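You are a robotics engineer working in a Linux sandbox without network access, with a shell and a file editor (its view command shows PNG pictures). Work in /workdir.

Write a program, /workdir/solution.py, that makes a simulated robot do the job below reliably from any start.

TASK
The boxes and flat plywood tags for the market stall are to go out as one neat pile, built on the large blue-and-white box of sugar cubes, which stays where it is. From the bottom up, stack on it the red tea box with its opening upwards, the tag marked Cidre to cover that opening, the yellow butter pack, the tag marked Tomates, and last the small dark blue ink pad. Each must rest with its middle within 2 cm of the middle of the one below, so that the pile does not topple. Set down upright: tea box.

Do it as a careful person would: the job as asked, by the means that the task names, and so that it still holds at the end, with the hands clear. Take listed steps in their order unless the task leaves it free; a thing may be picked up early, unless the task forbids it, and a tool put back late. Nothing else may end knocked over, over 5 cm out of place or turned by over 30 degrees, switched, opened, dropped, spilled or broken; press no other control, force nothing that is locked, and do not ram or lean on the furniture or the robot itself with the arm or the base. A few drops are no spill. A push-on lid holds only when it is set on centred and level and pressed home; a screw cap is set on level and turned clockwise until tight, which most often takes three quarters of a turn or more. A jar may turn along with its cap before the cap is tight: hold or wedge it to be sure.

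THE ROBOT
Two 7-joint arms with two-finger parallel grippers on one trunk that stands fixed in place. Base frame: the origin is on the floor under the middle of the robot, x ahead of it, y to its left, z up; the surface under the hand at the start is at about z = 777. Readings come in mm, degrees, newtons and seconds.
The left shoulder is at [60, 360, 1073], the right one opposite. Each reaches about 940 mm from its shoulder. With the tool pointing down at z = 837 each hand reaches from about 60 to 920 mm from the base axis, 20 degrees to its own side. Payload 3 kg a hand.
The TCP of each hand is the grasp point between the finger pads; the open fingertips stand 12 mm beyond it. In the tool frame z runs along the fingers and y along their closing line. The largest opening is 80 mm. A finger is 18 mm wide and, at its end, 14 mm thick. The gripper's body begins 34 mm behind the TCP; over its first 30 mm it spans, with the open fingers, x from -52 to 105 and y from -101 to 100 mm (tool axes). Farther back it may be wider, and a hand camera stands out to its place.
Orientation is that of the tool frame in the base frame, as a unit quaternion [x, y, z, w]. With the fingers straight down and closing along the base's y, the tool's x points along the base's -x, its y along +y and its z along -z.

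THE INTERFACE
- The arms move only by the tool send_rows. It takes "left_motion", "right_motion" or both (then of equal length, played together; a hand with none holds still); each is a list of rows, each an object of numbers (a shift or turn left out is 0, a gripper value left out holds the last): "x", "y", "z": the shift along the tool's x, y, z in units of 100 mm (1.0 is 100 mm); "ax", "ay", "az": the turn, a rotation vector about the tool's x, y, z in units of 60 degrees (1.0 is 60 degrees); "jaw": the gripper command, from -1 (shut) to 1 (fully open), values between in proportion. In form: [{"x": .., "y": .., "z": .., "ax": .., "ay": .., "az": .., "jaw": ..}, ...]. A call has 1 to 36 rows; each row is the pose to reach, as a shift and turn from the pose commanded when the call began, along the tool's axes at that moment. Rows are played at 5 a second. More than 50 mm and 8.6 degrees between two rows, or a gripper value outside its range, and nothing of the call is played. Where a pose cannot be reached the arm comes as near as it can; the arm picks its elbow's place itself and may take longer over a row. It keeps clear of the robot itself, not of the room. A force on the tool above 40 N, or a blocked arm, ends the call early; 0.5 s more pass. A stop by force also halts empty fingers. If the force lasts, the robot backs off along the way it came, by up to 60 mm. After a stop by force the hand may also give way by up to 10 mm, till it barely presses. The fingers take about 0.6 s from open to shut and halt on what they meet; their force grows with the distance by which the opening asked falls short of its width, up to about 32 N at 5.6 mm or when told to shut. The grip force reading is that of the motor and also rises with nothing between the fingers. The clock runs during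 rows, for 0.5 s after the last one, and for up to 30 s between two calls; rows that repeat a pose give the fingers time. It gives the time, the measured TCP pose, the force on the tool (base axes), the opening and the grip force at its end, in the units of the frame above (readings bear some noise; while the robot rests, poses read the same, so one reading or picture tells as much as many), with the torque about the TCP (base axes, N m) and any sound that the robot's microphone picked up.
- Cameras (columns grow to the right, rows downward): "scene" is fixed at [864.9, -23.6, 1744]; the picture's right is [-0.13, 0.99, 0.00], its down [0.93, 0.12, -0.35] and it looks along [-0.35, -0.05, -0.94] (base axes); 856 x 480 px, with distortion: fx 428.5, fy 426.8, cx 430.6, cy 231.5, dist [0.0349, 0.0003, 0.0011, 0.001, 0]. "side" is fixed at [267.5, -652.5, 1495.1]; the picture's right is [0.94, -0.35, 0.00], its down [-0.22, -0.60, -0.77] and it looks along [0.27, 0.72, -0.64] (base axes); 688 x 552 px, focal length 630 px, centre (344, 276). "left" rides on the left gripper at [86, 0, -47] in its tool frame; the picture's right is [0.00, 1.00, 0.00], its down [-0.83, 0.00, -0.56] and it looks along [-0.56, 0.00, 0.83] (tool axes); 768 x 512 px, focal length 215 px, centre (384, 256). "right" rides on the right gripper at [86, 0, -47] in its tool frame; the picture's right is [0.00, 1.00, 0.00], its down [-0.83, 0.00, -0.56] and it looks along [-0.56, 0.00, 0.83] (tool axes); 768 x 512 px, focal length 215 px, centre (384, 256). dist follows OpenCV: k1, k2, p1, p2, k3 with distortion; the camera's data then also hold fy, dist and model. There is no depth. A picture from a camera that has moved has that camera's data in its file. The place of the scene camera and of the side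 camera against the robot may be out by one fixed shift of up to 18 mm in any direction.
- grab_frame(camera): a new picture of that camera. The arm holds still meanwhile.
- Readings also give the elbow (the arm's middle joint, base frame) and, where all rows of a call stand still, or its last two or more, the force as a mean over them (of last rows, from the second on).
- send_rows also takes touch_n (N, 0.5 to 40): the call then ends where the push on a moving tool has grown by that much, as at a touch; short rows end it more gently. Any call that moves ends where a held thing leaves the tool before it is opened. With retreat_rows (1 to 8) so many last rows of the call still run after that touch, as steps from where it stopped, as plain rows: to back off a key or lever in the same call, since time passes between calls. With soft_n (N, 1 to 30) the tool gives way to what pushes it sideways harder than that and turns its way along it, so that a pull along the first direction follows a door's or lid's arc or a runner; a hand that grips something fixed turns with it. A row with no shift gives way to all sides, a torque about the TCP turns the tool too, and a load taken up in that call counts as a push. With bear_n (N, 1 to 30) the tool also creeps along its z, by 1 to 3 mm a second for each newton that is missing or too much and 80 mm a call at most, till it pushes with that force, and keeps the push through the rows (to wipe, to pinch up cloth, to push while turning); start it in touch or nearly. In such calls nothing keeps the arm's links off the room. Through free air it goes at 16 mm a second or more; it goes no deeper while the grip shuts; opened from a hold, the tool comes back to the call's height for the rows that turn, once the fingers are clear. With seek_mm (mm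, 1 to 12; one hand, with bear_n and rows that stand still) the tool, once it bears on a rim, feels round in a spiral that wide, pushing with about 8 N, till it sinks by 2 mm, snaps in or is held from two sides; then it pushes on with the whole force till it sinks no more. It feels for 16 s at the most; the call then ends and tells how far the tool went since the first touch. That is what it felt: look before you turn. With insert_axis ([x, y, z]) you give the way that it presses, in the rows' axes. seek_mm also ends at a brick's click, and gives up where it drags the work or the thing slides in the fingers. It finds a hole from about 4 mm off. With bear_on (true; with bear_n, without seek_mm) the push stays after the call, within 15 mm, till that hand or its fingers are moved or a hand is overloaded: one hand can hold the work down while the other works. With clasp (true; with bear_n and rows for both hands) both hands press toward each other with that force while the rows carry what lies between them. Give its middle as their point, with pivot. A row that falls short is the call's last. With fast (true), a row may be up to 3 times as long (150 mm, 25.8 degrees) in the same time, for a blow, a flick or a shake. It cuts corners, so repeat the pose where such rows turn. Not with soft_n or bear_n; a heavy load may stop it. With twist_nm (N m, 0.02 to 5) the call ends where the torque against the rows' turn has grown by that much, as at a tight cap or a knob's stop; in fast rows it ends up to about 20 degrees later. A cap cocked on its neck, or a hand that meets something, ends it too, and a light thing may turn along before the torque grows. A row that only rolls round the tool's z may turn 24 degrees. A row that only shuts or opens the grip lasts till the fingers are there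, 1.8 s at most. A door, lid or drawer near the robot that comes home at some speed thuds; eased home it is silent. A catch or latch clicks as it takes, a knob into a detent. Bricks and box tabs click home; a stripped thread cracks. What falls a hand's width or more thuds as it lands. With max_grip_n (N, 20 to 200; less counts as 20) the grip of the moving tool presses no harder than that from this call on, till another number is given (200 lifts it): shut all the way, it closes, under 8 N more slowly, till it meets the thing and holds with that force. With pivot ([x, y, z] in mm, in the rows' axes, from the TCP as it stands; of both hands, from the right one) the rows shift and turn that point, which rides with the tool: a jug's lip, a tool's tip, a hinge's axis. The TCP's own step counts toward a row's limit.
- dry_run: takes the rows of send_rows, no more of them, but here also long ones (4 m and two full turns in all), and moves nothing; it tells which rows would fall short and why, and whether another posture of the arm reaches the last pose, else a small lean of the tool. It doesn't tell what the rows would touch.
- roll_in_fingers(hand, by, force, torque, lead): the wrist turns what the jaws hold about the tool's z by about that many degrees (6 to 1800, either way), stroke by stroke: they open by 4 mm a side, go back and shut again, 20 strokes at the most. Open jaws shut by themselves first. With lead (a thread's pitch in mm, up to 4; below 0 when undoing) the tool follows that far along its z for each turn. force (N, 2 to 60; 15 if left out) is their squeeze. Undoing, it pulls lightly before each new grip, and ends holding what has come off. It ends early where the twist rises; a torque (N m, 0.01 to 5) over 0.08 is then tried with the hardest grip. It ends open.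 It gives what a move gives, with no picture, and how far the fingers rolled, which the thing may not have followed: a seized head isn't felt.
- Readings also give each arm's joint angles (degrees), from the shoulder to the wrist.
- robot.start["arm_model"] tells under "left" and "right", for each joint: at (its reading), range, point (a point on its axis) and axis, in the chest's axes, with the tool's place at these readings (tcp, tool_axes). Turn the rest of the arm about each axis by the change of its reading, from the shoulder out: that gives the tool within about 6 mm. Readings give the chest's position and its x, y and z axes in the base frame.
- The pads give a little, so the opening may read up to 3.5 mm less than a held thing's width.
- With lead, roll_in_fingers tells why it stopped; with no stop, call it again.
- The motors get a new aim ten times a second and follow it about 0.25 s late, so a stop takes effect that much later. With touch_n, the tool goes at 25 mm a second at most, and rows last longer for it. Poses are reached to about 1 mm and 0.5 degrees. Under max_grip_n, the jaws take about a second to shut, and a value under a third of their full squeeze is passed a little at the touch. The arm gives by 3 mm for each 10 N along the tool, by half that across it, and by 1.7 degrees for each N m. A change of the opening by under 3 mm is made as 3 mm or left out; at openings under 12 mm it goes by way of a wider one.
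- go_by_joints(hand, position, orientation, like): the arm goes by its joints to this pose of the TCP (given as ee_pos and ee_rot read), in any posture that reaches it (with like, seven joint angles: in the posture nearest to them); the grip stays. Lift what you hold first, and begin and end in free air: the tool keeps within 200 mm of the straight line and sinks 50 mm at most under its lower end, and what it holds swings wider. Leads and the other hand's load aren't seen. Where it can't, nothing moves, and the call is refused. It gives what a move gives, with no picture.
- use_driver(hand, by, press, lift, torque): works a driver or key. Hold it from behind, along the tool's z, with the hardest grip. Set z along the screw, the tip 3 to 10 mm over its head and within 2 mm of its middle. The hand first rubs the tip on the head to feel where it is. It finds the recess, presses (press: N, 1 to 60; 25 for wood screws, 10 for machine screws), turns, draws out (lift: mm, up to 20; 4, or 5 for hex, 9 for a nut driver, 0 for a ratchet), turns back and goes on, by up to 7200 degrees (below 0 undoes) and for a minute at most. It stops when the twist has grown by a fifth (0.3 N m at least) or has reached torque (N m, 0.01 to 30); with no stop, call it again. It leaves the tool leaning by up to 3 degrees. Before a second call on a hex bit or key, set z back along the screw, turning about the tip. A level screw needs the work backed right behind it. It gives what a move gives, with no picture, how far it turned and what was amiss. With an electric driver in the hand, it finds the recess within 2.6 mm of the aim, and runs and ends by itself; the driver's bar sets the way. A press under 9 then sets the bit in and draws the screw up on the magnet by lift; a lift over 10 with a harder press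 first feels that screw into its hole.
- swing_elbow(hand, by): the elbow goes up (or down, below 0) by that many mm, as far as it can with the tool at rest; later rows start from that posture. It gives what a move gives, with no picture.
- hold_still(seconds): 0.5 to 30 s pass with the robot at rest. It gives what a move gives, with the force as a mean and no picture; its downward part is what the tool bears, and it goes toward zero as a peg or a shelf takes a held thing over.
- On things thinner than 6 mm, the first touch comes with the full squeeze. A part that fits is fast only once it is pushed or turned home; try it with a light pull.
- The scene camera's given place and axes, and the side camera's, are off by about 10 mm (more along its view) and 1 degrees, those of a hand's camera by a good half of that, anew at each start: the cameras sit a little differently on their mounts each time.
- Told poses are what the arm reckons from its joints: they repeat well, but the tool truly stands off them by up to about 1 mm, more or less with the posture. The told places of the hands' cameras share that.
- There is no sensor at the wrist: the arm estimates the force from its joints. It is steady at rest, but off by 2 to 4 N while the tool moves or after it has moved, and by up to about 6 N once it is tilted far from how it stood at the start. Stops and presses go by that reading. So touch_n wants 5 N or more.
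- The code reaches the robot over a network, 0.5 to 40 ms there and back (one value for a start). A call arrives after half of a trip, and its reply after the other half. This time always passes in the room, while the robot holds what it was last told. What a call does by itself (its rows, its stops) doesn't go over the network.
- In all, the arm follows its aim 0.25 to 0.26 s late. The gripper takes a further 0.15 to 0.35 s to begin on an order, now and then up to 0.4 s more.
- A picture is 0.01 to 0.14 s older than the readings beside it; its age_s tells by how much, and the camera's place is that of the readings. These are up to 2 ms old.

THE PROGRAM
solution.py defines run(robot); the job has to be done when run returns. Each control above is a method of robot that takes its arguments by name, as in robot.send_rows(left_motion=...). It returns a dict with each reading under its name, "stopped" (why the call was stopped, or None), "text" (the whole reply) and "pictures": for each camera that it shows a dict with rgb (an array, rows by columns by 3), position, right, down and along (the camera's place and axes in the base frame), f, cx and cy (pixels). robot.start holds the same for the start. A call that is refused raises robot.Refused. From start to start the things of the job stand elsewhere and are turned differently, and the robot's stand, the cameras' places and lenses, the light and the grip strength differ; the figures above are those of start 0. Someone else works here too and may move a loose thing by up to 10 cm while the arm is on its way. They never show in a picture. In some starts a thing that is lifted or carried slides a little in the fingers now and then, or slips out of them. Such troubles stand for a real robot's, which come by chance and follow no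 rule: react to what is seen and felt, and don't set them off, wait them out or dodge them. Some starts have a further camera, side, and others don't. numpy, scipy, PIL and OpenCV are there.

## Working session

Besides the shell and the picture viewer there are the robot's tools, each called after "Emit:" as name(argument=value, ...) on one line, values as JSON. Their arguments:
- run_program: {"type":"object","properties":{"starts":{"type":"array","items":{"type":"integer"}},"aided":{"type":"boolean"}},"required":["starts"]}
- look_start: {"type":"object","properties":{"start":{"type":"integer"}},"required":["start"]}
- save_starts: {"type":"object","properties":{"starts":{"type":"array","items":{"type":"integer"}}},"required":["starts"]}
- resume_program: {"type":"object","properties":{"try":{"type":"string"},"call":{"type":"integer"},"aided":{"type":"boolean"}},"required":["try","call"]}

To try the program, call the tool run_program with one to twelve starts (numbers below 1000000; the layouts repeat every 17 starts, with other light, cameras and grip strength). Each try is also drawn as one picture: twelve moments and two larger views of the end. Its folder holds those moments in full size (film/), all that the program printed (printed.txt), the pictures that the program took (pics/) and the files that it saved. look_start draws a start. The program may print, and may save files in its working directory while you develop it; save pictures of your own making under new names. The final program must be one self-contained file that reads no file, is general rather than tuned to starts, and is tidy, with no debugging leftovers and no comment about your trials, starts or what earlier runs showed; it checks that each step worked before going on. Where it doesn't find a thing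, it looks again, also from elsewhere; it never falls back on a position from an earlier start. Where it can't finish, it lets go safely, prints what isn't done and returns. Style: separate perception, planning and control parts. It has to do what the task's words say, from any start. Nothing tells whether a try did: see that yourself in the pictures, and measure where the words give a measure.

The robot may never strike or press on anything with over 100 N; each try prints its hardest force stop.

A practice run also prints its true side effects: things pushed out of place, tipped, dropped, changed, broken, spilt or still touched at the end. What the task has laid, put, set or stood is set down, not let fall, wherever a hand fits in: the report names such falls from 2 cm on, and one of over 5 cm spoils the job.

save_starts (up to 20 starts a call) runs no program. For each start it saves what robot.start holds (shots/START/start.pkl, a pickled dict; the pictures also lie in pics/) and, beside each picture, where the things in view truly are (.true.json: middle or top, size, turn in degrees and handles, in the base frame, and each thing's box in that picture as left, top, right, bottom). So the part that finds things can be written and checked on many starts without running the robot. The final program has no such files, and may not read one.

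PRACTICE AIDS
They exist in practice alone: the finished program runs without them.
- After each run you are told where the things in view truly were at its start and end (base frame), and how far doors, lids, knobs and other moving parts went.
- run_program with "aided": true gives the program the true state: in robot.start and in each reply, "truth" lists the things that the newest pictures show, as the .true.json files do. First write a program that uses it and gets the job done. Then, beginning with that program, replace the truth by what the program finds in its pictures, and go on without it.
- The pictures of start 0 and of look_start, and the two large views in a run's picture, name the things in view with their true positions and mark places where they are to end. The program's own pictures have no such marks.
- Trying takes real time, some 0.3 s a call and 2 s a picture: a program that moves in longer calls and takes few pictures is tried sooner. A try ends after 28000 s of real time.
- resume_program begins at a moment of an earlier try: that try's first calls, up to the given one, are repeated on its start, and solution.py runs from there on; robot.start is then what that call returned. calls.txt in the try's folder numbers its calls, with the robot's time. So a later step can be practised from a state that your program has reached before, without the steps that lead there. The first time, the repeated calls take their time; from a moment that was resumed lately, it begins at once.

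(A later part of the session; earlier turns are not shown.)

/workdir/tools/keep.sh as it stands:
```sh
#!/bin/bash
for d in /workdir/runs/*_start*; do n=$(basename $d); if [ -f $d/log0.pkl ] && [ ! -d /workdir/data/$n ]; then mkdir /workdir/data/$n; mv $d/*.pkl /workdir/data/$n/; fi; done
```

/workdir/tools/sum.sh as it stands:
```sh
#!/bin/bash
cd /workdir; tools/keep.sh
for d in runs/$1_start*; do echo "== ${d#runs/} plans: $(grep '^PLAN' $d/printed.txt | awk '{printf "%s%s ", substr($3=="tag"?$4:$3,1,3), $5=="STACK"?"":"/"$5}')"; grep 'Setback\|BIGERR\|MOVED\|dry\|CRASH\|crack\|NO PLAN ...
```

Emit:
run_program(starts=[58,60,61,62,63,64,65,66,67,69,72,74], aided=true)

```text
start 58: the program ran to its end; ended at 342 s after 269 calls; force stops 0; side effects: none; picture: runs/013_start58/film.png
truly, at the start (base frame, mm): tea box middle [875.0, 115.0, 808.0], turned -40.0 degrees; sugar box middle [714.0, -79.0, 796.0], turned -34.0 degrees; plywood crate tag middle [665.0, 168.0, 770.0], turned -40.0 degrees; butter pack middle [700.0, -253.0, 789.0], turned -40.0 degrees; plywood crate tag middle [552.0, 211.0, 770.0], turned -40.0 degrees; ink pad middle [576.0, -132.0, 776.0], turned -40.0 degrees; sink light switch middle [785.0, -425.0, 1110.0], turned to -0.0 degrees (shut 0.0, open 50.0); clothes peg jaw middle [733.0, 262.0, 774.0], turned to -0.0 degrees (shut 0.0, open 17.0); clothes peg middle [742.0, 266.0, 774.0], turned -60.0 degrees; clothes peg middle [767.0, 221.0, 774.0], turned 35.0 degrees; clothes peg jaw middle [772.0, 213.0, 774.0], turned to -0.0 degrees (shut 0.0, open 17.0); clothes peg jaw middle [731.0, 323.0, 774.0], turned to -0.0 degrees (shut 0.0, open 17.0); clothes peg middle [733.0, 332.0, 774.0], turned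 -10.0 degrees; clothes peg jaw middle [801.0, 316.0, 774.0], turned to -0.0 degrees (shut 0.0, open 17.0); clothes peg middle [806.0, 323.0, 774.0], turned -30.0 degrees; ashtray middle [780.0, -369.0, 813.0], turned -40.0 degrees
truly, at the end (base frame, mm): tea box middle [715.0, -80.0, 862.0], turned -35.0 degrees; sugar box middle [714.0, -79.0, 796.0], turned -34.0 degrees; plywood crate tag middle [717.0, -79.0, 902.0], turned -34.0 degrees; butter pack middle [714.0, -78.0, 924.0], turned -35.0 degrees; plywood crate tag middle [715.0, -78.0, 945.0], turned -35.0 degrees; ink pad middle [716.0, -79.0, 954.0], turned -36.0 degrees; brown door handle middle [654.0, -615.0, 1041.0], turned to -0.0 degrees (shut 0.0, open 35.0); sink light switch middle [785.0, -425.0, 1110.0], turned to -0.0 degrees (shut 0.0, open 50.0)
truly, parts that move: sink light switch turns from 0 (shut) to 50 (open) degrees: -0 at the start, -0 to -0 on the way, -0 at the end; clothes peg jaw turns from 0 (shut) to 17 (open) degrees: -0 at the start, -0 to -0 on the way, -0 at the end; clothes peg jaw turns from 0 (shut) to 17 (open) degrees: -0 at the start, -0 to -0 on the way, -0 at the end; clothes peg jaw turns from 0 (shut) to 17 (open) degrees: -0 at the start, -0 to -0 on the way, -0 at the end; clothes peg jaw turns from 0 (shut) to 17 (open) degrees: -0 at the start, -0 to -0 on the way, -0 at the end; clothes peg jaw turns from 0 (shut) to 17 (open) degrees: -0 at the start, -0 to -0 on the way, -0 at the end; brown door turns from 0 (shut) to 92 (open) degrees: 0 at the start, 0 to 0 on the way, 0 at the end; brown door handle turns from 0 (shut) to 35 (open) degrees: -0 at the start, -0 to -0 on the way, -0 at the end

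start 60: the program ran to its end; ended at 752 s after 585 calls; force stops 0; side effects: cold butter block tipped; cold butter block was dropped, not set down; picture: runs/013_start60/film.png
truly, at the start (base frame, mm): tea box middle [698.0, 653.0, 825.0], turned -4.0 degrees; sugar box middle [658.0, 318.0, 813.0], turned 44.0 degrees; plywood crate tag middle [410.0, 331.0, 788.0], turned -4.0 degrees; butter pack middle [635.0, 152.0, 806.0], turned -4.0 degrees; plywood crate tag middle [456.0, 468.0, 788.0], turned -4.0 degrees; ink pad middle [446.0, 214.0, 793.0], turned -4.0 degrees; clothes peg middle [439.0, 631.0, 791.0], turned 26.0 degrees; clothes peg jaw middle [442.0, 623.0, 791.0], turned to -0.0 degrees (shut 0.0, open 17.0); clothes peg middle [503.0, 668.0, 791.0], turned 6.0 degrees; clothes peg jaw middle [503.0, 659.0, 791.0], turned to -0.0 degrees (shut 0.0, open 17.0); clothes peg middle [485.0, 584.0, 791.0], turned -24.0 degrees; clothes peg jaw middle [480.0, 576.0, 791.0], turned to -0.0 degrees (shut 0.0, open 17.0)
truly, at the end (base frame, mm): tea box middle [661.0, 318.0, 879.0], turned 44.0 degrees; sugar box middle [658.0, 318.0, 813.0], turned 44.0 degrees; plywood crate tag middle [655.0, 312.0, 864.0], turned 44.0 degrees; butter pack middle [746.0, 283.0, 817.0], turned 48.0 degrees; plywood crate tag middle [659.0, 318.0, 920.0], turned 44.0 degrees; ink pad middle [446.0, 214.0, 793.0], turned -4.0 degrees
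truly, parts that move: clothes peg jaw turns from 0 (shut) to 17 (open) degrees: -0 at the start, -0 to -0 on the way, -0 at the end; clothes peg jaw turns from 0 (shut) to 17 (open) degrees: -0 at the start, -0 to -0 on the way, -0 at the end; clothes peg jaw turns from 0 (shut) to 17 (open) degrees: -0 at the start, -0 to -0 on the way, -0 at the end; clothes peg jaw turns from 0 (shut) to 17 (open) degrees: -0 at the start, -0 to -0 on the way, -0 at the end; clothes peg jaw turns from 0 (shut) to 17 (open) degrees: -0 at the start, -0 to -0 on the way, -0 at the end; brown door handle turns from 0 (shut) to 35 (open) degrees: -0 at the start, -0 to -0 on the way, -0 at the end

start 61: the program ran to its end; ended at 207 s after 176 calls; force stops 0; side effects: none; picture: runs/013_start61/film.png
truly, at the start (base frame, mm): tea box middle [737.0, 637.0, 825.0], turned -3.0 degrees; sugar box middle [488.0, 439.0, 813.0], turned 132.0 degrees; plywood crate tag middle [341.0, 196.0, 787.0], turned -3.0 degrees; butter pack middle [690.0, 284.0, 806.0], turned -3.0 degrees; plywood crate tag middle [534.0, 643.0, 787.0], turned -3.0 degrees; ink pad middle [595.0, 210.0, 793.0], turned -3.0 degrees; clothes peg middle [385.0, 799.0, 791.0], turned 27.0 degrees; clothes peg jaw middle [388.0, 790.0, 791.0], turned to -0.0 degrees (shut 0.0, open 17.0); sink light switch middle [873.0, 118.0, 1127.0], turned to -0.0 degrees (shut 0.0, open 50.0); clothes peg jaw middle [427.0, 743.0, 791.0], turned to -0.0 degrees (shut 0.0, open 17.0); clothes peg middle [431.0, 751.0, 791.0], turned -23.0 degrees; brown door handle middle [882.0, -113.0, 1058.0], turned to -0.0 degrees (shut 0.0, open 35.0); clothes peg jaw middle [449.0, 826.0, 791.0], turned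 to -0.0 degrees (shut 0.0, open 17.0); clothes peg middle [449.0, 835.0, 791.0], turned 7.0 degrees; clothes peg middle [479.0, 729.0, 791.0], turned 72.0 degrees
truly, at the end (base frame, mm): tea box middle [489.0, 438.0, 879.0], turned -48.0 degrees; sugar box middle [488.0, 439.0, 813.0], turned 132.0 degrees; plywood crate tag middle [489.0, 440.0, 919.0], turned -48.0 degrees; butter pack middle [489.0, 440.0, 941.0], turned -48.0 degrees; plywood crate tag middle [490.0, 440.0, 962.0], turned -48.0 degrees; ink pad middle [490.0, 439.0, 970.0], turned -48.0 degrees; clothes peg jaw middle [388.0, 790.0, 791.0], turned to -0.0 degrees (shut 0.0, open 17.0); clothes peg middle [385.0, 799.0, 791.0], turned 27.0 degrees; clothes peg jaw middle [427.0, 743.0, 791.0], turned to -0.0 degrees (shut 0.0, open 17.0); clothes peg middle [431.0, 751.0, 791.0], turned -23.0 degrees; clothes peg middle [479.0, 729.0, 791.0], turned 72.0 degrees; clothes peg jaw middle [487.0, 725.0, 791.0], turned to -0.0 degrees (shut 0.0, open 17.0); clothes peg jaw middle [449.0, 826.0, 791.0], turned to -0.0 degrees (shut 0.0, open 17.0); clothes peg middle [449.0, 835.0, 791.0], turned 7.0 degrees
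truly, parts that move: clothes peg jaw turns from 0 (shut) to 17 (open) degrees: -0 at the start, -0 to -0 on the way, -0 at the end; sink light switch turns from 0 (shut) to 50 (open) degrees: -0 at the start, -0 to -0 on the way, -0 at the end; clothes peg jaw turns from 0 (shut) to 17 (open) degrees: -0 at the start, -0 to -0 on the way, -0 at the end; brown door handle turns from 0 (shut) to 35 (open) degrees: -0 at the start, -0 to -0 on the way, -0 at the end; clothes peg jaw turns from 0 (shut) to 17 (open) degrees: -0 at the start, -0 to -0 on the way, -0 at the end; clothes peg jaw turns from 0 (shut) to 17 (open) degrees: -0 at the start, -0 to -0 on the way, -0 at the end; clothes peg jaw turns from 0 (shut) to 17 (open) degrees: -0 at the start, -0 to -0 on the way, -0 at the end

start 62: the program ran to its end; ended at 180 s after 147 calls; force stops 1, the hardest at 40 N; side effects: none; picture: runs/013_start62/film.png
truly, at the start (base frame, mm): tea box middle [727.0, 734.0, 808.0], turned -5.0 degrees; sugar box middle [645.0, 289.0, 796.0], turned 3.0 degrees; plywood crate tag middle [391.0, 216.0, 771.0], turned -5.0 degrees; butter pack middle [543.0, 143.0, 789.0], turned -5.0 degrees; plywood crate tag middle [375.0, 356.0, 771.0], turned -5.0 degrees; ink pad middle [427.0, 132.0, 776.0], turned -5.0 degrees; clothes peg middle [413.0, 657.0, 774.0], turned 25.0 degrees; clothes peg jaw middle [416.0, 648.0, 774.0], turned to -0.0 degrees (shut 0.0, open 17.0); clothes peg middle [478.0, 692.0, 774.0], turned 5.0 degrees; clothes peg jaw middle [478.0, 683.0, 774.0], turned to -0.0 degrees (shut 0.0, open 17.0); sink light switch middle [896.0, 157.0, 1110.0], turned to -0.0 degrees (shut 0.0, open 50.0); clothes peg middle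 [458.0, 608.0, 774.0], turned -25.0 degrees; clothes peg jaw middle [453.0, 600.0, 774.0], turned to -0.0 degrees (shut 0.0, open 17.0); brown door handle middle [898.0, -74.0, 1041.0], turned to -0.0 degrees (shut 0.0, open 35.0)
truly, at the end (base frame, mm): tea box middle [646.0, 289.0, 862.0], turned 3.0 degrees; sugar box middle [645.0, 289.0, 796.0], turned 3.0 degrees; plywood crate tag middle [647.0, 290.0, 903.0], turned 3.0 degrees; butter pack middle [646.0, 290.0, 924.0], turned 3.0 degrees; plywood crate tag middle [648.0, 289.0, 945.0], turned 3.0 degrees; ink pad middle [648.0, 288.0, 954.0], turned 3.0 degrees; clothes peg jaw middle [453.0, 600.0, 774.0], turned to -0.0 degrees (shut 0.0, open 17.0); clothes peg middle [458.0, 608.0, 774.0], turned -25.0 degrees; clothes peg jaw middle [416.0, 648.0, 774.0], turned to -0.0 degrees (shut 0.0, open 17.0); clothes peg middle [413.0, 657.0, 774.0], turned 25.0 degrees; clothes peg middle [505.0, 584.0, 774.0], turned 70.0 degrees; clothes peg jaw middle [513.0, 580.0, 774.0], turned to -0.0 degrees (shut 0.0, open 17.0); clothes peg jaw middle [478.0, 683.0, 774.0], turned to -0.0 degrees (shut 0.0, open 17.0); clothes peg middle [478.0, 692.0, 774.0], turned 5.0 degrees
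truly, parts that move: clothes peg jaw turns from 0 (shut) to 17 (open) degrees: -0 at the start, -0 to -0 on the way, -0 at the end; clothes peg jaw turns from 0 (shut) to 17 (open) degrees: -0 at the start, -0 to -0 on the way, -0 at the end; sink light switch turns from 0 (shut) to 50 (open) degrees: -0 at the start, -0 to -0 on the way, -0 at the end; clothes peg jaw turns from 0 (shut) to 17 (open) degrees: -0 at the start, -0 to -0 on the way, -0 at the end; brown door handle turns from 0 (shut) to 35 (open) degrees: -0 at the start, -0 to -0 on the way, -0 at the end; clothes peg jaw turns from 0 (shut) to 17 (open) degrees: -0 at the start, -0 to -0 on the way, -0 at the end; clothes peg jaw turns from 0 (shut) to 17 (open) degrees: -0 at the start, -0 to -0 on the way, -0 at the end

start 63: the program ran to its end; ended at 296 s after 224 calls; force stops 1, the hardest at 40 N; side effects: none; picture: runs/013_start63/film.png
truly, at the start (base frame, mm): tea box middle [574.0, 822.0, 827.0], turned 6.0 degrees; sugar box middle [537.0, 370.0, 815.0], turned -7.0 degrees; plywood crate tag middle [271.0, 221.0, 789.0], turned 6.0 degrees; butter pack middle [574.0, 233.0, 808.0], turned 6.0 degrees; plywood crate tag middle [334.0, 493.0, 789.0], turned 6.0 degrees; ink pad middle [246.0, 299.0, 795.0], turned 6.0 degrees; clothes peg jaw middle [370.0, 631.0, 793.0], turned to -0.0 degrees (shut 0.0, open 17.0); clothes peg middle [361.0, 633.0, 793.0], turned 80.0 degrees; date stamp middle [660.0, 500.0, 824.0], turned 6.0 degrees; clothes peg jaw middle [308.0, 639.0, 793.0], turned to -0.0 degrees (shut 0.0, open 17.0); clothes peg middle [311.0, 648.0, 793.0], turned -14.0 degrees; clothes peg jaw middle [262.0, 679.0, 793.0], turned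 to -0.0 degrees (shut 0.0, open 17.0); clothes peg middle [258.0, 687.0, 793.0], turned 35.0 degrees; clothes peg jaw middle [317.0, 725.0, 793.0], turned to -0.0 degrees (shut 0.0, open 17.0); clothes peg middle [315.0, 734.0, 793.0], turned 16.0 degrees
truly, at the end (base frame, mm): tea box middle [537.0, 371.0, 881.0], turned -7.0 degrees; sugar box middle [537.0, 370.0, 815.0], turned -7.0 degrees; plywood crate tag middle [535.0, 370.0, 921.0], turned -6.0 degrees; butter pack middle [537.0, 372.0, 943.0], turned -6.0 degrees; plywood crate tag middle [537.0, 372.0, 964.0], turned -5.0 degrees; ink pad middle [536.0, 373.0, 972.0], turned -5.0 degrees; clothes peg jaw middle [262.0, 679.0, 793.0], turned to -0.0 degrees (shut 0.0, open 17.0); clothes peg middle [258.0, 687.0, 793.0], turned 35.0 degrees; clothes peg middle [311.0, 648.0, 793.0], turned -14.0 degrees; clothes peg jaw middle [308.0, 639.0, 793.0], turned to -0.0 degrees (shut 0.0, open 17.0); clothes peg jaw middle [317.0, 725.0, 793.0], turned to -0.0 degrees (shut 0.0, open 17.0); clothes peg middle [315.0, 734.0, 793.0], turned 16.0 degrees; clothes peg middle [361.0, 633.0, 793.0], turned 80.0 degrees; clothes peg jaw middle [370.0, 631.0, 793.0], turned to -0.0 degrees (shut 0.0, open 17.0)
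truly, parts that move: clothes peg jaw turns from 0 (shut) to 17 (open) degrees: -0 at the start, -0 to -0 on the way, -0 at the end; clothes peg jaw turns from 0 (shut) to 17 (open) degrees: -0 at the start, -0 to -0 on the way, -0 at the end; clothes peg jaw turns from 0 (shut) to 17 (open) degrees: -0 at the start, -0 to -0 on the way, -0 at the end; clothes peg jaw turns from 0 (shut) to 17 (open) degrees: -0 at the start, -0 to -0 on the way, -0 at the end; clothes peg jaw turns from 0 (shut) to 17 (open) degrees: -0 at the start, -0 to -0 on the way, -0 at the end; brown door handle turns from 0 (shut) to 35 (open) degrees: -0 at the start, -0 to -0 on the way, -0 at the end

start 64: the program ran to its end; ended at 157 s after 126 calls; force stops 0; side effects: none; picture: runs/013_start64/film.png
truly, at the start (base frame, mm): tea box middle [692.0, 658.0, 813.0], turned -1.0 degrees; sugar box middle [665.0, 521.0, 801.0], turned 173.0 degrees; plywood crate tag middle [370.0, 372.0, 775.0], turned -1.0 degrees; butter pack middle [655.0, 195.0, 794.0], turned -1.0 degrees; plywood crate tag middle [449.0, 451.0, 775.0], turned -1.0 degrees; ink pad middle [294.0, 158.0, 781.0], turned -1.0 degrees; clothes peg jaw middle [439.0, 577.0, 779.0], turned to -0.0 degrees (shut 0.0, open 17.0); clothes peg jaw middle [397.0, 623.0, 779.0], turned to -0.0 degrees (shut 0.0, open 17.0); clothes peg middle [443.0, 586.0, 779.0], turned -21.0 degrees; clothes peg middle [394.0, 631.0, 779.0], turned 29.0 degrees; clothes peg middle [490.0, 566.0, 779.0], turned 74.0 degrees; clothes peg jaw middle [499.0, 563.0, 779.0], turned to -0.0 degrees (shut 0.0, open 17.0); clothes peg jaw middle [458.0, 661.0, 779.0], turned to -0.0 degrees (shut 0.0, open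 17.0); clothes peg middle [457.0, 670.0, 779.0], turned 9.0 degrees
truly, at the end (base frame, mm): tea box middle [667.0, 521.0, 867.0], turned -8.0 degrees; sugar box middle [665.0, 521.0, 801.0], turned 173.0 degrees; plywood crate tag middle [666.0, 522.0, 907.0], turned -7.0 degrees; butter pack middle [665.0, 523.0, 928.0], turned -7.0 degrees; plywood crate tag middle [665.0, 523.0, 950.0], turned -7.0 degrees; ink pad middle [665.0, 523.0, 958.0], turned -7.0 degrees; clothes peg middle [394.0, 631.0, 779.0], turned 29.0 degrees; clothes peg jaw middle [397.0, 623.0, 779.0], turned to -0.0 degrees (shut 0.0, open 17.0); clothes peg jaw middle [439.0, 577.0, 779.0], turned to -0.0 degrees (shut 0.0, open 17.0); clothes peg middle [443.0, 586.0, 779.0], turned -21.0 degrees; clothes peg jaw middle [458.0, 661.0, 779.0], turned to -0.0 degrees (shut 0.0, open 17.0); clothes peg middle [457.0, 670.0, 779.0], turned 9.0 degrees; clothes peg middle [490.0, 566.0, 779.0], turned 74.0 degrees; clothes peg jaw middle [499.0, 563.0, 779.0], turned to -0.0 degrees (shut 0.0, open 17.0)
truly, parts that move: clothes peg jaw turns from 0 (shut) to 17 (open) degrees: -0 at the start, -0 to -0 on the way, -0 at the end; clothes peg jaw turns from 0 (shut) to 17 (open) degrees: -0 at the start, -0 to -0 on the way, -0 at the end; clothes peg jaw turns from 0 (shut) to 17 (open) degrees: -0 at the start, -0 to -0 on the way, -0 at the end; clothes peg jaw turns from 0 (shut) to 17 (open) degrees: -0 at the start, -0 to -0 on the way, -0 at the end; brown door handle turns from 0 (shut) to 35 (open) degrees: -0 at the start, -0 to -0 on the way, -0 at the end; clothes peg jaw turns from 0 (shut) to 17 (open) degrees: -0 at the start, -0 to -0 on the way, -0 at the end

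start 65: the program ran to its end; ended at 300 s after 262 calls; force stops 0; side effects: none; picture: runs/013_start65/film.png
truly, at the start (base frame, mm): tea box middle [844.0, 120.0, 824.0], turned -38.0 degrees; sugar box middle [694.0, -169.0, 812.0], turned 150.0 degrees; plywood crate tag middle [463.0, -112.0, 787.0], turned -38.0 degrees; butter pack middle [705.0, -322.0, 805.0], turned -38.0 degrees; plywood crate tag middle [578.0, 20.0, 787.0], turned -38.0 degrees; ink pad middle [548.0, -276.0, 792.0], turned -38.0 degrees; sink light switch middle [813.0, -451.0, 1127.0], turned to -0.0 degrees (shut 0.0, open 50.0); brown door handle middle [689.0, -646.0, 1057.0], turned to -0.0 degrees (shut 0.0, open 35.0); ashtray middle [806.0, -395.0, 829.0], turned -38.0 degrees
truly, at the end (base frame, mm): tea box middle [695.0, -169.0, 878.0], turned -31.0 degrees; sugar box middle [694.0, -169.0, 812.0], turned 150.0 degrees; plywood crate tag middle [696.0, -168.0, 919.0], turned -31.0 degrees; butter pack middle [694.0, -167.0, 940.0], turned -30.0 degrees; plywood crate tag middle [695.0, -168.0, 962.0], turned -30.0 degrees; ink pad middle [694.0, -167.0, 970.0], turned -30.0 degrees; brown door handle middle [689.0, -646.0, 1057.0], turned to -0.0 degrees (shut 0.0, open 35.0); sink light switch middle [813.0, -451.0, 1127.0], turned to -0.0 degrees (shut 0.0, open 50.0)
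truly, parts that move: sink light switch turns from 0 (shut) to 50 (open) degrees: -0 at the start, -0 to -0 on the way, -0 at the end; brown door handle turns from 0 (shut) to 35 (open) degrees: -0 at the start, -0 to -0 on the way, -0 at the end; clothes peg jaw turns from 0 (shut) to 17 (open) degrees: -0 at the start, -0 to -0 on the way, -0 at the end; clothes peg jaw turns from 0 (shut) to 17 (open) degrees: -0 at the start, -0 to -0 on the way, -0 at the end; clothes peg jaw turns from 0 (shut) to 17 (open) degrees: -0 at the start, -0 to -0 on the way, -0 at the end; clothes peg jaw turns from 0 (shut) to 17 (open) degrees: -0 at the start, -0 to -0 on the way, -0 at the end; clothes peg jaw turns from 0 (shut) to 17 (open) degrees: -0 at the start, -0 to -0 on the way, -0 at the end

start 66: the program ran to its end; ended at 161 s after 124 calls; force stops 0; side effects: none; picture: runs/013_start66/film.png
truly, at the start (base frame, mm): tea box middle [681.0, 688.0, 816.0], turned -3.0 degrees; sugar box middle [577.0, 537.0, 804.0], turned 94.0 degrees; plywood crate tag middle [418.0, 276.0, 778.0], turned -3.0 degrees; butter pack middle [514.0, 392.0, 797.0], turned -3.0 degrees; plywood crate tag middle [328.0, 531.0, 778.0], turned -3.0 degrees; ink pad middle [480.0, 106.0, 784.0], turned -3.0 degrees; clothes peg jaw middle [471.0, 747.0, 782.0], turned to -0.0 degrees (shut 0.0, open 17.0); clothes peg middle [463.0, 751.0, 782.0], turned 72.0 degrees; date stamp middle [739.0, 576.0, 813.0], turned -3.0 degrees; clothes peg jaw middle [411.0, 763.0, 782.0], turned to -0.0 degrees (shut 0.0, open 17.0); clothes peg middle [415.0, 771.0, 782.0], turned -23.0 degrees; clothes peg jaw middle [372.0, 810.0, 782.0], turned to -0.0 degrees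 (shut 0.0, open 17.0); clothes peg middle [368.0, 818.0, 782.0], turned 27.0 degrees
truly, at the end (base frame, mm): tea box middle [578.0, 536.0, 870.0], turned 93.0 degrees; sugar box middle [577.0, 537.0, 804.0], turned 94.0 degrees; plywood crate tag middle [579.0, 536.0, 910.0], turned 94.0 degrees; butter pack middle [578.0, 534.0, 931.0], turned 94.0 degrees; plywood crate tag middle [578.0, 534.0, 953.0], turned 94.0 degrees; ink pad middle [577.0, 534.0, 961.0], turned 94.0 degrees; clothes peg jaw middle [372.0, 810.0, 782.0], turned to -0.0 degrees (shut 0.0, open 17.0); clothes peg jaw middle [411.0, 763.0, 782.0], turned to -0.0 degrees (shut 0.0, open 17.0); clothes peg middle [368.0, 818.0, 782.0], turned 27.0 degrees; clothes peg middle [415.0, 771.0, 782.0], turned -23.0 degrees; clothes peg middle [463.0, 751.0, 782.0], turned 72.0 degrees; clothes peg jaw middle [471.0, 747.0, 782.0], turned to -0.0 degrees (shut 0.0, open 17.0); clothes peg jaw middle [432.0, 847.0, 782.0], turned to -0.0 degrees (shut 0.0, open 17.0); clothes peg middle [432.0, 856.0, 782.0], turned 7.0 degrees
truly, parts that move: clothes peg jaw turns from 0 (shut) to 17 (open) degrees: -0 at the start, -0 to -0 on the way, -0 at the end; clothes peg jaw turns from 0 (shut) to 17 (open) degrees: -0 at the start, -0 to -0 on the way, -0 at the end; clothes peg jaw turns from 0 (shut) to 17 (open) degrees: -0 at the start, -0 to -0 on the way, -0 at the end; clothes peg jaw turns from 0 (shut) to 17 (open) degrees: -0 at the start, -0 to -0 on the way, -0 at the end; sink light switch turns from 0 (shut) to 50 (open) degrees: -0 at the start, -0 to -0 on the way, -0 at the end; clothes peg jaw turns from 0 (shut) to 17 (open) degrees: -0 at the start, -0 to -0 on the way, -0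 at the end; brown door handle turns from 0 (shut) to 35 (open) degrees: -0 at the start, -0 to -0 on the way, -0 at the end

start 67: the program ran to its end; ended at 280 s after 209 calls; force stops 0; side effects: none; picture: runs/013_start67/film.png
truly, at the start (base frame, mm): tea box middle [926.0, 107.0, 808.0], turned -38.0 degrees; sugar box middle [818.0, -22.0, 796.0], turned -132.0 degrees; plywood crate tag middle [593.0, 98.0, 770.0], turned -38.0 degrees; butter pack middle [640.0, -329.0, 789.0], turned -38.0 degrees; plywood crate tag middle [453.0, 48.0, 770.0], turned -38.0 degrees; ink pad middle [510.0, -247.0, 776.0], turned -38.0 degrees; brown door handle middle [660.0, -664.0, 1040.0], turned to -0.0 degrees (shut 0.0, open 35.0); ashtray middle [776.0, -412.0, 813.0], turned -38.0 degrees; clothes peg jaw middle [776.0, 306.0, 774.0], turned to -0.0 degrees (shut 0.0, open 17.0); clothes peg middle [785.0, 310.0, 774.0], turned -58.0 degrees; clothes peg middle [812.0, 266.0, 774.0], turned 37.0 degrees; clothes peg jaw middle [771.0, 367.0, 774.0], turned to -0.0 degrees (shut 0.0, open 17.0); clothes peg jaw middle [817.0, 258.0, 774.0], turned to -0.0 degrees (shut 0.0, open 17.0); clothes peg middle [773.0, 376.0, 774.0], turned -8.0 degrees
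truly, at the end (base frame, mm): tea box middle [820.0, -22.0, 862.0], turned 48.0 degrees; sugar box middle [818.0, -22.0, 796.0], turned -132.0 degrees; plywood crate tag middle [817.0, -25.0, 902.0], turned 47.0 degrees; butter pack middle [818.0, -24.0, 923.0], turned 47.0 degrees; plywood crate tag middle [817.0, -25.0, 945.0], turned -132.0 degrees; ink pad middle [818.0, -26.0, 953.0], turned 48.0 degrees; sink light switch middle [783.0, -469.0, 1110.0], turned to -0.0 degrees (shut 0.0, open 50.0); brown door handle middle [660.0, -664.0, 1040.0], turned to -0.0 degrees (shut 0.0, open 35.0)
truly, parts that move: brown door handle turns from 0 (shut) to 35 (open) degrees: -0 at the start, -0 to -0 on the way, -0 at the end; clothes peg jaw turns from 0 (shut) to 17 (open) degrees: -0 at the start, -0 to -0 on the way, -0 at the end; clothes peg jaw turns from 0 (shut) to 17 (open) degrees: -0 at the start, -0 to -0 on the way, -0 at the end; clothes peg jaw turns from 0 (shut) to 17 (open) degrees: -0 at the start, -0 to -0 on the way, -0 at the end; clothes peg jaw turns from 0 (shut) to 17 (open) degrees: -0 at the start, -0 to -0 on the way, -0 at the end; sink light switch turns from 0 (shut) to 50 (open) degrees: -0 at the start, -0 to -0 on the way, -0 at the end

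start 69: the program ran to its end; ended at 246 s after 215 calls; force stops 0; side effects: date stamp tipped; date stamp was pushed out of place; picture: runs/013_start69/film.png
truly, at the start (base frame, mm): tea box middle [769.0, 572.0, 810.0], turned -5.0 degrees; sugar box middle [334.0, 493.0, 798.0], turned -98.0 degrees; plywood crate tag middle [369.0, 183.0, 772.0], turned -5.0 degrees; butter pack middle [754.0, 365.0, 791.0], turned -5.0 degrees; plywood crate tag middle [574.0, 647.0, 772.0], turned -5.0 degrees; ink pad middle [390.0, 100.0, 778.0], turned -5.0 degrees; clothes peg jaw middle [447.0, 709.0, 776.0], turned to -0.0 degrees (shut 0.0, open 17.0); clothes peg middle [499.0, 694.0, 776.0], turned 70.0 degrees; clothes peg jaw middle [507.0, 690.0, 776.0], turned to -0.0 degrees (shut 0.0, open 17.0); clothes peg middle [452.0, 717.0, 776.0], turned -25.0 degrees; clothes peg jaw middle [410.0, 757.0, 776.0], turned to -0.0 degrees (shut 0.0, open 17.0); clothes peg middle [406.0, 766.0, 776.0], turned 25.0 degrees; clothes peg jaw middle [471.0, 792.0, 776.0], turned to -0.0 degrees (shut 0.0, open 17.0); clothes peg middle [471.0, 801.0, 776.0], turned 5.0 degrees; date stamp middle [770.0, 511.0, 807.0], turned -5.0 degrees
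truly, at the end (base frame, mm): tea box middle [333.0, 489.0, 864.0], turned -98.0 degrees; sugar box middle [334.0, 493.0, 798.0], turned -98.0 degrees; plywood crate tag middle [334.0, 489.0, 904.0], turned 83.0 degrees; butter pack middle [333.0, 490.0, 926.0], turned 83.0 degrees; plywood crate tag middle [333.0, 491.0, 947.0], turned 82.0 degrees; ink pad middle [334.0, 490.0, 955.0], turned 82.0 degrees; clothes peg middle [406.0, 766.0, 776.0], turned 25.0 degrees; clothes peg jaw middle [410.0, 757.0, 776.0], turned to -0.0 degrees (shut 0.0, open 17.0)
truly, parts that move: clothes peg jaw turns from 0 (shut) to 17 (open) degrees: -0 at the start, -0 to -0 on the way, -0 at the end; clothes peg jaw turns from 0 (shut) to 17 (open) degrees: -0 at the start, -0 to -0 on the way, -0 at the end; clothes peg jaw turns from 0 (shut) to 17 (open) degrees: -0 at the start, -0 to -0 on the way, -0 at the end; clothes peg jaw turns from 0 (shut) to 17 (open) degrees: -0 at the start, -0 to -0 on the way, -0 at the end; sink light switch turns from 0 (shut) to 50 (open) degrees: -0 at the start, -0 to -0 on the way, -0 at the end; clothes peg jaw turns from 0 (shut) to 17 (open) degrees: -0 at the start, -0 to -0 on the way, -0 at the end

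start 72: the program ran to its end; ended at 229 s after 206 calls; force stops 0; side effects: none; picture: runs/013_start72/film.png
truly, at the start (base frame, mm): tea box middle [629.0, 1026.0, 825.0], turned 5.0 degrees; sugar box middle [574.0, 597.0, 813.0], turned 106.0 degrees; plywood crate tag middle [344.0, 479.0, 787.0], turned 5.0 degrees; butter pack middle [474.0, 386.0, 806.0], turned 5.0 degrees; plywood crate tag middle [377.0, 652.0, 787.0], turned 5.0 degrees; ink pad middle [345.0, 382.0, 793.0], turned 5.0 degrees; clothes peg jaw middle [452.0, 835.0, 791.0], turned to -0.0 degrees (shut 0.0, open 17.0); clothes peg middle [443.0, 837.0, 791.0], turned 80.0 degrees; clothes peg jaw middle [390.0, 843.0, 791.0], turned to -0.0 degrees (shut 0.0, open 17.0); clothes peg middle [393.0, 852.0, 791.0], turned -15.0 degrees; date stamp middle [740.0, 699.0, 822.0], turned 5.0 degrees
truly, at the end (base frame, mm): tea box middle [575.0, 596.0, 879.0], turned -75.0 degrees; sugar box middle [574.0, 597.0, 813.0], turned 106.0 degrees; plywood crate tag middle [575.0, 596.0, 919.0], turned 106.0 degrees; butter pack middle [576.0, 595.0, 941.0], turned 105.0 degrees; plywood crate tag middle [576.0, 596.0, 962.0], turned -74.0 degrees; ink pad middle [576.0, 593.0, 971.0], turned 105.0 degrees; clothes peg jaw middle [345.0, 884.0, 791.0], turned to -0.0 degrees (shut 0.0, open 17.0); clothes peg middle [341.0, 892.0, 791.0], turned 35.0 degrees; clothes peg jaw middle [390.0, 843.0, 791.0], turned to -0.0 degrees (shut 0.0, open 17.0); clothes peg middle [393.0, 852.0, 791.0], turned -15.0 degrees
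truly, parts that move: clothes peg jaw turns from 0 (shut) to 17 (open) degrees: -0 at the start, -0 to -0 on the way, -0 at the end; clothes peg jaw turns from 0 (shut) to 17 (open) degrees: -0 at the start, -0 to -0 on the way, -0 at the end; clothes peg jaw turns from 0 (shut) to 17 (open) degrees: -0 at the start, -0 to -0 on the way, -0 at the end; clothes peg jaw turns from 0 (shut) to 17 (open) degrees: -0 at the start, -0 to -0 on the way, -0 at the end; clothes peg jaw turns from 0 (shut) to 17 (open) degrees: -0 at the start, -0 to -0 on the way, -0 at the end

start 74: the program ran to its end; ended at 285 s after 223 calls; force stops 0; side effects: none; picture: runs/013_start74/film.png
truly, at the start (base frame, mm): tea box middle [740.0, 121.0, 810.0], turned -42.0 degrees; sugar box middle [789.0, -92.0, 798.0], turned -130.0 degrees; plywood crate tag middle [570.0, -2.0, 773.0], turned -42.0 degrees; butter pack middle [664.0, -156.0, 791.0], turned -42.0 degrees; plywood crate tag middle [627.0, 77.0, 773.0], turned -42.0 degrees; ink pad middle [534.0, -58.0, 778.0], turned -42.0 degrees; clothes peg jaw middle [787.0, 303.0, 776.0], turned to -0.0 degrees (shut 0.0, open 17.0); clothes peg middle [795.0, 306.0, 776.0], turned -62.0 degrees; clothes peg middle [818.0, 261.0, 776.0], turned 33.0 degrees; clothes peg jaw middle [823.0, 253.0, 776.0], turned to -0.0 degrees (shut 0.0, open 17.0); brown door handle middle [746.0, -592.0, 1043.0], turned to -0.0 degrees (shut 0.0, open 35.0); clothes peg jaw middle [786.0, 364.0, 776.0], turned to -0.0 degrees (shut 0.0, open 17.0); clothes peg middle [789.0, 372.0, 776.0], turned -12.0 degrees
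truly, at the end (base frame, mm): tea box middle [791.0, -93.0, 864.0], turned -11.0 degrees; sugar box middle [789.0, -92.0, 798.0], turned -130.0 degrees; plywood crate tag middle [789.0, -91.0, 904.0], turned -9.0 degrees; butter pack middle [789.0, -92.0, 926.0], turned 171.0 degrees; plywood crate tag middle [790.0, -93.0, 947.0], turned -9.0 degrees; ink pad middle [788.0, -92.0, 956.0], turned -9.0 degrees; brown door handle middle [746.0, -592.0, 1043.0], turned to -0.0 degrees (shut 0.0, open 35.0)
truly, parts that move: clothes peg jaw turns from 0 (shut) to 17 (open) degrees: -0 at the start, -0 to -0 on the way, -0 at the end; clothes peg jaw turns from 0 (shut) to 17 (open) degrees: -0 at the start, -0 to -0 on the way, -0 at the end; brown door handle turns from 0 (shut) to 35 (open) degrees: -0 at the start, -0 to -0 on the way, -0 at the end; clothes peg jaw turns from 0 (shut) to 17 (open) degrees: -0 at the start, -0 to -0 on the way, -0 at the end; clothes peg jaw turns from 0 (shut) to 17 (open) degrees: -0 at the start, -0 to -0 on the way, -0 at the end; clothes peg jaw turns from 0 (shut) to 17 (open) degrees: -0 at the start, -0 to -0 on the way, -0 at the end
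```

```bash
cd /workdir && tools/sum.sh 013 7 | cut -c1-230
```

```text
== 013_start58 plans: ink/REMOVE tea tea ink/REMOVE Cid but Tom ink ink/PUSH ink ink 
SB ink pad: the ink pad does not show where it should be
SB tea box: there is nothing between the fingers
SB ink pad:  8 (right hand): the held thing left the tool
SB ink pad:  4 (right hand): the held thing left the tool
== 013_start60 plans: but/REMOVE tea Cid but but Tom tea/PUSH Tom/REMOVE Cid/PUSH Cid/PUSH tea/REMOVE tea Cid 
SB butter pack:  3 (left hand): the held thing left the tool
SB tag Tomates:  12 (left hand): the held thing left the tool
  FIND #161 tea box 5 views sup 0.39 ov 0.33 merit 0.62 at [672. 306. 824.] yaw 43 tilt 0 err [  0.2 -18.3 -54.5] -1.2 ttilt 0 BIGERR [138. 
  FIND #161 butter pack 5 views sup 0.20 ov 0.21 merit 0.35 at [695. 278. 805.] yaw 133 tilt 0 err [  -0.5  -56.6 -136.2] -90.0 ttilt 0 BIGE
  FIND #161 tag Tomates 5 views sup 0.39 ov 0.62 merit 0.82 at [510. 651. 805.] yaw 2 tilt 33 err [ 124.5  341.3 -114.6] -42.1 ttilt 0 BIGER
  FIND #161 tag Tomates 5 views sup 0.40 ov 0.63 merit 0.84 at [512. 651. 805.] yaw -0 tilt 33 err [ 125.9  339.9 -114.3] -44.3 ttilt 0 BIGE
  FIND #177 tea box 10 views sup 0.16 ov 0.31 merit 0.38 at [957. -92. 824.] yaw 80 tilt 0 err [ -71.1 -502.8  -54.5] 36.1 ttilt 0 BIGERR [1
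== 013_start61 plans: Tom/REMOVE tea Cid but Tom ink ink 
SB ink pad:  3 (left hand): the held thing left the tool
== 013_start62 plans: tea Cid but Tom Tom ink 
SB tag Tomates:  8 (left hand): the force on the tool passed its limit at 40 N (the readings are from after the stop)
== 013_start63 plans: Cid/PUSH but/REMOVE tea Cid ink/REMOVE ink/REMOVE but Tom Tom ink 
  FIND #32 tea box 10 views sup 0.86 ov 0.74 merit 1.38 at [575. 830. 825.] yaw 5 tilt 0 err [ 1.8  7.9 -1.5] -0.8 ttilt 0 BIGERR [140.  67.
SB ink pad:  5 (right hand): the held thing left the tool
SB tag Tomates:  7 (left hand): the force on the tool passed its limit at 40 N (the readings are from after the stop)
== 013_start64 plans: tea Cid but Tom ink 
== 013_start65 plans: but/REMOVE tea tea tea Cid Cid but Tom ink ink 
SB tea box:  3 (left hand): the held thing left the tool
SB tea box:  12 (left hand): the held thing left the tool
SB tag Cidre:  8 (right hand): the held thing left the tool
SB ink pad:  5 (right hand): the held thing left the tool
== 013_start66 plans: tea Cid but Tom ink 
== 013_start67 plans: tea/REMOVE tea/REMOVE tea Cid but Tom ink ink 
SB tea box: there is nothing between the fingers
SB ink pad: the ink pad does not show where it should be
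== 013_start69 plans: ink/PUSH tea tea tea tea Cid but Tom ink 
SB ink pad: the ink pad does not show where it should be
SB tea box: the hand met something on its way down
SB tea box: the hand met something on its way down
SB tea box: the hand met something on its way down
  CONFIRM sugar box sup 0.70 ov 0.67 merit 1.17 gap 7.7 0.4 at [331. 485. 798.] yaw 82 tilt 0 err [ 8.4 -1.5  0.5] 0.1 ttilt 0 BIGERR
== 013_start72 plans: tea/REMOVE tea Cid but Tom ink 
  FIND #32 tea box 10 views sup 0.19 ov 0.18 merit 0.31 at [402. 821. 824.] yaw 110 tilt 0 err [-244.3 -184.6   -0.7] -75.3 ttilt 0 BIGERR [
  dry left hand would fall short: row 9, 10 (row 9: joint 2, 7 at its end (1 is at the shoulder); short by 6.0 mm and 25.0 degrees; another 
  dry left hand would fall short: row 10, 11 (row 10: joint 2, 7 at its end (1 is at the shoulder); short by 6.0 mm and 24.0 degrees; anothe
  dry left hand would fall short: row 9, 10 (row 9: joint 2, 7 at its end (1 is at the shoulder); short by 6.0 mm and 26.0 degrees; another 
  dry left hand would fall short: row 9, 10 (row 9: joint 2, 7 at its end (1 is at the shoulder); short by 5.0 mm and 24.0 degrees; another 
  dry left hand would fall short: row 9, 10 (row 9: joint 2, 7 at its end (1 is at the shoulder); short by 6.0 mm and 25.0 degrees; another 
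  dry left hand would fall short: row 10, 11 (row 10: joint 7 at its end (1 is at the shoulder); short by 5.0 mm and 24.0 degrees; another p
== 013_start74 plans: ink/PUSH tea tea but/REMOVE Cid but Tom ink ink 
SB tea box:  2 (left hand): the held thing left the tool
  dry right hand would fall short: row 4, 5, 6 (row 4: joint 7 at its end (1 is at the shoulder); short by 7.0 mm and 29.0 degrees; another 
  dry right hand would fall short: row 4, 5, 6 (row 4: joint 7 at its end (1 is at the shoulder); short by 6.0 mm and 27.0 degrees; another 
  dry right hand would fall short: row 4, 5, 6 (row 4: joint 7 at its end (1 is at the shoulder); short by 7.0 mm and 29.0 degrees; another 
  dry right hand would fall short: row 4, 5, 6 (row 4: joint 7 at its end (1 is at the shoulder); short by 7.0 mm and 30.0 degrees; another 
  dry right hand would fall short: row 4, 5, 6 (row 4: joint 7 at its end (1 is at the shoulder); short by 7.0 mm and 27.0 degrees; another 
  dry right hand would fall short: row 4, 5, 6, 7, 8, 9 (row 4: joint 7 at its end (1 is at the shoulder); short by 10.0 mm and 52.0 degrees
```

```bash
cd /workdir && for s in 62 63; do grep -B3 -A2 -i "#.*stopped" runs/013_start$s/printed.txt | grep -B3 -A2 "above\|limit\|block\|40 N" | cut -c1-220 | head -9; echo; done; grep -v "^   #" runs/013_start60/printed.txt | awk '/PLAN.*Cidre/{p=1} p' | cut -c1-170 | head -34
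```

```text
  TRACK #91 tag Tomates 1 sup 1.00 ov 0.71 merit 1.49 gap 0.5 0.1 at [375. 355. 771.] yaw -5 tilt 0 err [ 0.6 -0.8  1. ] -0.4 ttilt 0
   #92 t=118.0 l n=1 [384.1, 354.0, 834.6] F=[-2.3, -0.7, 0.9] w=80.1 g=0.1  
   #93 t=120.3 l n=9 [384.1, 354.6, 790.4] F=[-2.2, -1.2, 0.6] w=80.1 g=0.1  
   #94 t=122.3 l n=9 [384.0, 354.3, 782.8] F=[-0.1, -0.5, 1.1] w=80.1 g=0.0 stopped in row 8 (left hand): the force on the tool passed its limit a 
Setback with the tag Tomates: stopped in row 8 (left hand): the force on the tool passed its limit at 40 N (the readings are from after the stop); the commanded pose is now the measured one
   #95 t=123.6 l n=4 [383.4, 354.5, 847.6] F=[-0.3, 2.1, -0.3] w=80.1 g=0.0  
--

  TRACK #168 tag Tomates 1 sup 0.71 ov 0.65 merit 1.16 gap 4.6 0.6 at [335. 492. 789.] yaw 6 tilt 0 err [ 1.4 -1.3 -0.8] -0.2 ttilt 0
   #169 t=234.3 l n=1 [342.7, 492.0, 851.1] F=[-0.6, 0.5, 1.1] w=80.0 g=0.1  
   #170 t=236.6 l n=9 [342.6, 492.1, 806.8] F=[0.2, -0.7, 2.1] w=80.0 g=0.1  
   #171 t=238.4 l n=9 [342.3, 491.9, 801.0] F=[0.2, 0.4, 1.1] w=80.0 g=0.0 stopped in row 7 (left hand): the force on the tool passed its limit a 
Setback with the tag Tomates: stopped in row 7 (left hand): the force on the tool passed its limit at 40 N (the readings are from after the stop); the commanded pose is now the measured one
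   #172 t=239.8 l n=4 [341.8, 491.7, 865.8] F=[0.1, 0.2, 1.2] w=80.0 g=0.1  
--

PLAN #69 tag Cidre STACK left cost 0.4 grip [ 8. -0. 11.] [-4.  0.] [44.  0.] by [250. -14. 132.] 80 0.1s
  TRACK #71 tag Cidre 1 sup 1.00 ov 0.70 merit 1.49 gap 1.2 0.0 at [409. 332. 787.] yaw -4 tilt 0 err [-1.5  0.5 -0.3] -0.0 ttilt 0
  CONFIRM tag Cidre sup 1.00 ov 0.69 merit 1.49 gap 0.5 0.1 at [409. 332. 787.] yaw -4 tilt 0 err [-1.1  0.4 -0.3] 0.1 ttilt 0
  TRACK #79 tag Cidre held sup 0.87 ov 0.55 merit 1.25 gap 0.5 0.4 at [408. 331. 816.] yaw -4 tilt 1 err [-1.3  0.1 -0.4] 0.2 ttilt 0
  TRACK #81 tag Cidre held sup 1.00 ov 0.59 merit 1.41 gap 1.1 0.7 at [658. 318. 944.] yaw 43 tilt 1 err [-1.7  0.2  0. ] -0.5 ttilt 0
  CONFIRM tea box sup 0.99 ov 0.62 merit 1.42 gap 0.5 0.0 at [657. 319. 879.] yaw -136 tilt 0 err [-1.1  1.1 -0.3] -0.2 ttilt 0
  LOWER early -3.7
  TRACK #87 tag Cidre 1 sup 0.66 ov 0.63 merit 1.10 gap 1.8 0.3 at [656. 320. 917.] yaw 43 tilt 0 err [-0.4  1.1 -2.5] -0.8 ttilt 0
PLAN #88 butter pack STACK left cost 0.1 grip [ 0.  0. -2.] [-4.  0.] [43.  0.] by [ 22. 216. 131.] 74 0.1s
  TRACK #90 butter pack 1 sup 0.89 ov 0.77 merit 1.43 gap 0.6 0.0 at [634. 103. 806.] yaw -4 tilt 0 err [-0.3  1.3  0.3] 0.0 ttilt 0
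  CONFIRM butter pack sup 0.76 ov 0.83 merit 1.34 gap 0.8 0.3 at [634. 103. 806.] yaw -4 tilt 0 err [-0.3  0.5  0.3] -0.3 ttilt 0
Setback with the butter pack: stopped in row 3 (left hand): the held thing left the tool; the commanded pose is now the measured one
  TRACK #113 tag Cidre 5 sup 0.78 ov 0.66 merit 1.25 gap 1.8 0.1 at [658. 321. 917.] yaw 43 tilt 0 err [ 1.7  0.5 -2.5] -0.6 ttilt 0
  TRACK #113 tea box 5 sup 0.86 ov 0.80 merit 1.42 gap 2.1 0.8 at [660. 319. 879.] yaw -137 tilt 0 err [ 0.2 -0.8 -0.3] -1.1 ttilt 0
  TRACK #113 sugar box 5 sup 0.44 ov 0.47 merit 0.77 gap 1.1 0.3 at [660. 319. 812.] yaw 44 tilt 0 err [ 1.7 -0.9 -0.8] 0.2 ttilt 0
  TRACK #113 ink pad 5 sup 0.98 ov 0.90 merit 1.61 gap 2.1 0.0 at [448. 215. 792.] yaw -4 tilt 0 err [ 1.6  1.2 -0.6] -0.0 ttilt 0
  FIND #113 butter pack 5 views sup 0.91 ov 0.70 merit 1.41 at [636. 105. 805.] yaw 177 tilt 0 err [ 1.   1.4 -1.2] 0.5 ttilt 0 [98. 60. 38.] 0.2s
PLAN #114 butter pack STACK left cost 0.4 grip [-8.  0. -2.] [-3.  0.] [43.  0.] by [ 22. 215. 133.] 74 0.1s
  TRACK #116 butter pack 1 sup 0.88 ov 0.76 merit 1.41 gap 0.8 0.1 at [635. 105. 805.] yaw 177 tilt 0 err [ 0.2  1.1 -1.2] 0.6 ttilt 0
  CONFIRM butter pack sup 0.83 ov 0.80 merit 1.39 gap 0.7 0.4 at [635. 104. 805.] yaw 176 tilt 0 err [ 0.   0.4 -1.2] 0.1 ttilt 0
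  TRACK #122 butter pack held sup 0.79 ov 0.81 merit 1.36 gap 0.9 0.4 at [635. 105. 846.] yaw 176 tilt 0 err [ 0.1  0.5 -1.6] 0.3 ttilt 0
  TRACK #124 butter pack held sup 0.75 ov 0.78 merit 1.30 gap 0.4 0.3 at [658. 320. 974.] yaw -137 tilt 0 err [ 0.7  0.  -1.7] 0.4 ttilt 0
  CONFIRM tag Cidre sup 0.83 ov 0.55 merit 1.21 gap 2.6 0.2 at [655. 320. 917.] yaw 43 tilt 0 err [-0.6  1.5 -2.5] -0.7 ttilt 0
  LOWER early 2.3
  TRACK #130 butter pack 1 sup 0.85 ov 0.77 merit 1.38 gap 0.4 0.3 at [657. 320. 940.] yaw -137 tilt 0 err [-0.3  0.3 -0.9] 0.1 ttilt 0
PLAN #131 tag Tomates STACK left cost 0.2 grip [ 0.  0. 12.] [-4.  0.] [43.  0.] by [ 202. -149.  174.] 80 0.1s
  TRACK #133 tag Tomates 1 sup 1.00 ov 0.64 merit 1.45 gap 0.7 0.1 at [454. 468. 787.] yaw 176 tilt 0 err [-1.9  0.  -0.3] -0.1 ttilt 0
  CONFIRM tag Tomates sup 0.99 ov 0.74 merit 1.50 gap 0.7 0.2 at [455. 468. 787.] yaw 176 tilt 0 err [-1.2  0.2 -0.3] 0.1 ttilt 0
  TRACK #142 tag Tomates held sup 0.91 ov 0.69 merit 1.40 gap 0.3 0.3 at [454. 468. 815.] yaw 176 tilt 0 err [-0.7  0.  -0.3] -0.2 ttilt 0
Setback with the tag Tomates: stopped in row 12 (left hand): the held thing left the tool; the commanded pose is now the measured one
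  TRACK #161 butter pack 5 sup 0.46 ov 0.19 merit 0.59 gap 0.7 0.3 at [657. 321. 940.] yaw -136 tilt 0 err [ 0.1  0.9 -0.9] 0.6 ttilt 0
  TRACK #161 tag Tomates 5 sup 0.38 ov 0.43 merit 0.68 gap 1.8 0.3 at [657. 318. 917.] yaw 43 tilt 0 err [-0.5 -0.3 -2.5] -0.9 ttilt 0
  TRACK #161 tea box 5 sup 0.37 ov 0.43 merit 0.67 gap 0.9 1.0 at [659. 319. 879.] yaw -136 tilt 0 err [-0.3 -0.1 -0.3] -0.1 ttilt 0
  TRACK #161 sugar box 5 sup 0.42 ov 0.24 merit 0.58 gap 0.5 0.1 at [659. 319. 812.] yaw 44 tilt 0 err [ 1.3  0.2 -0.8] -0.3 ttilt 0
```

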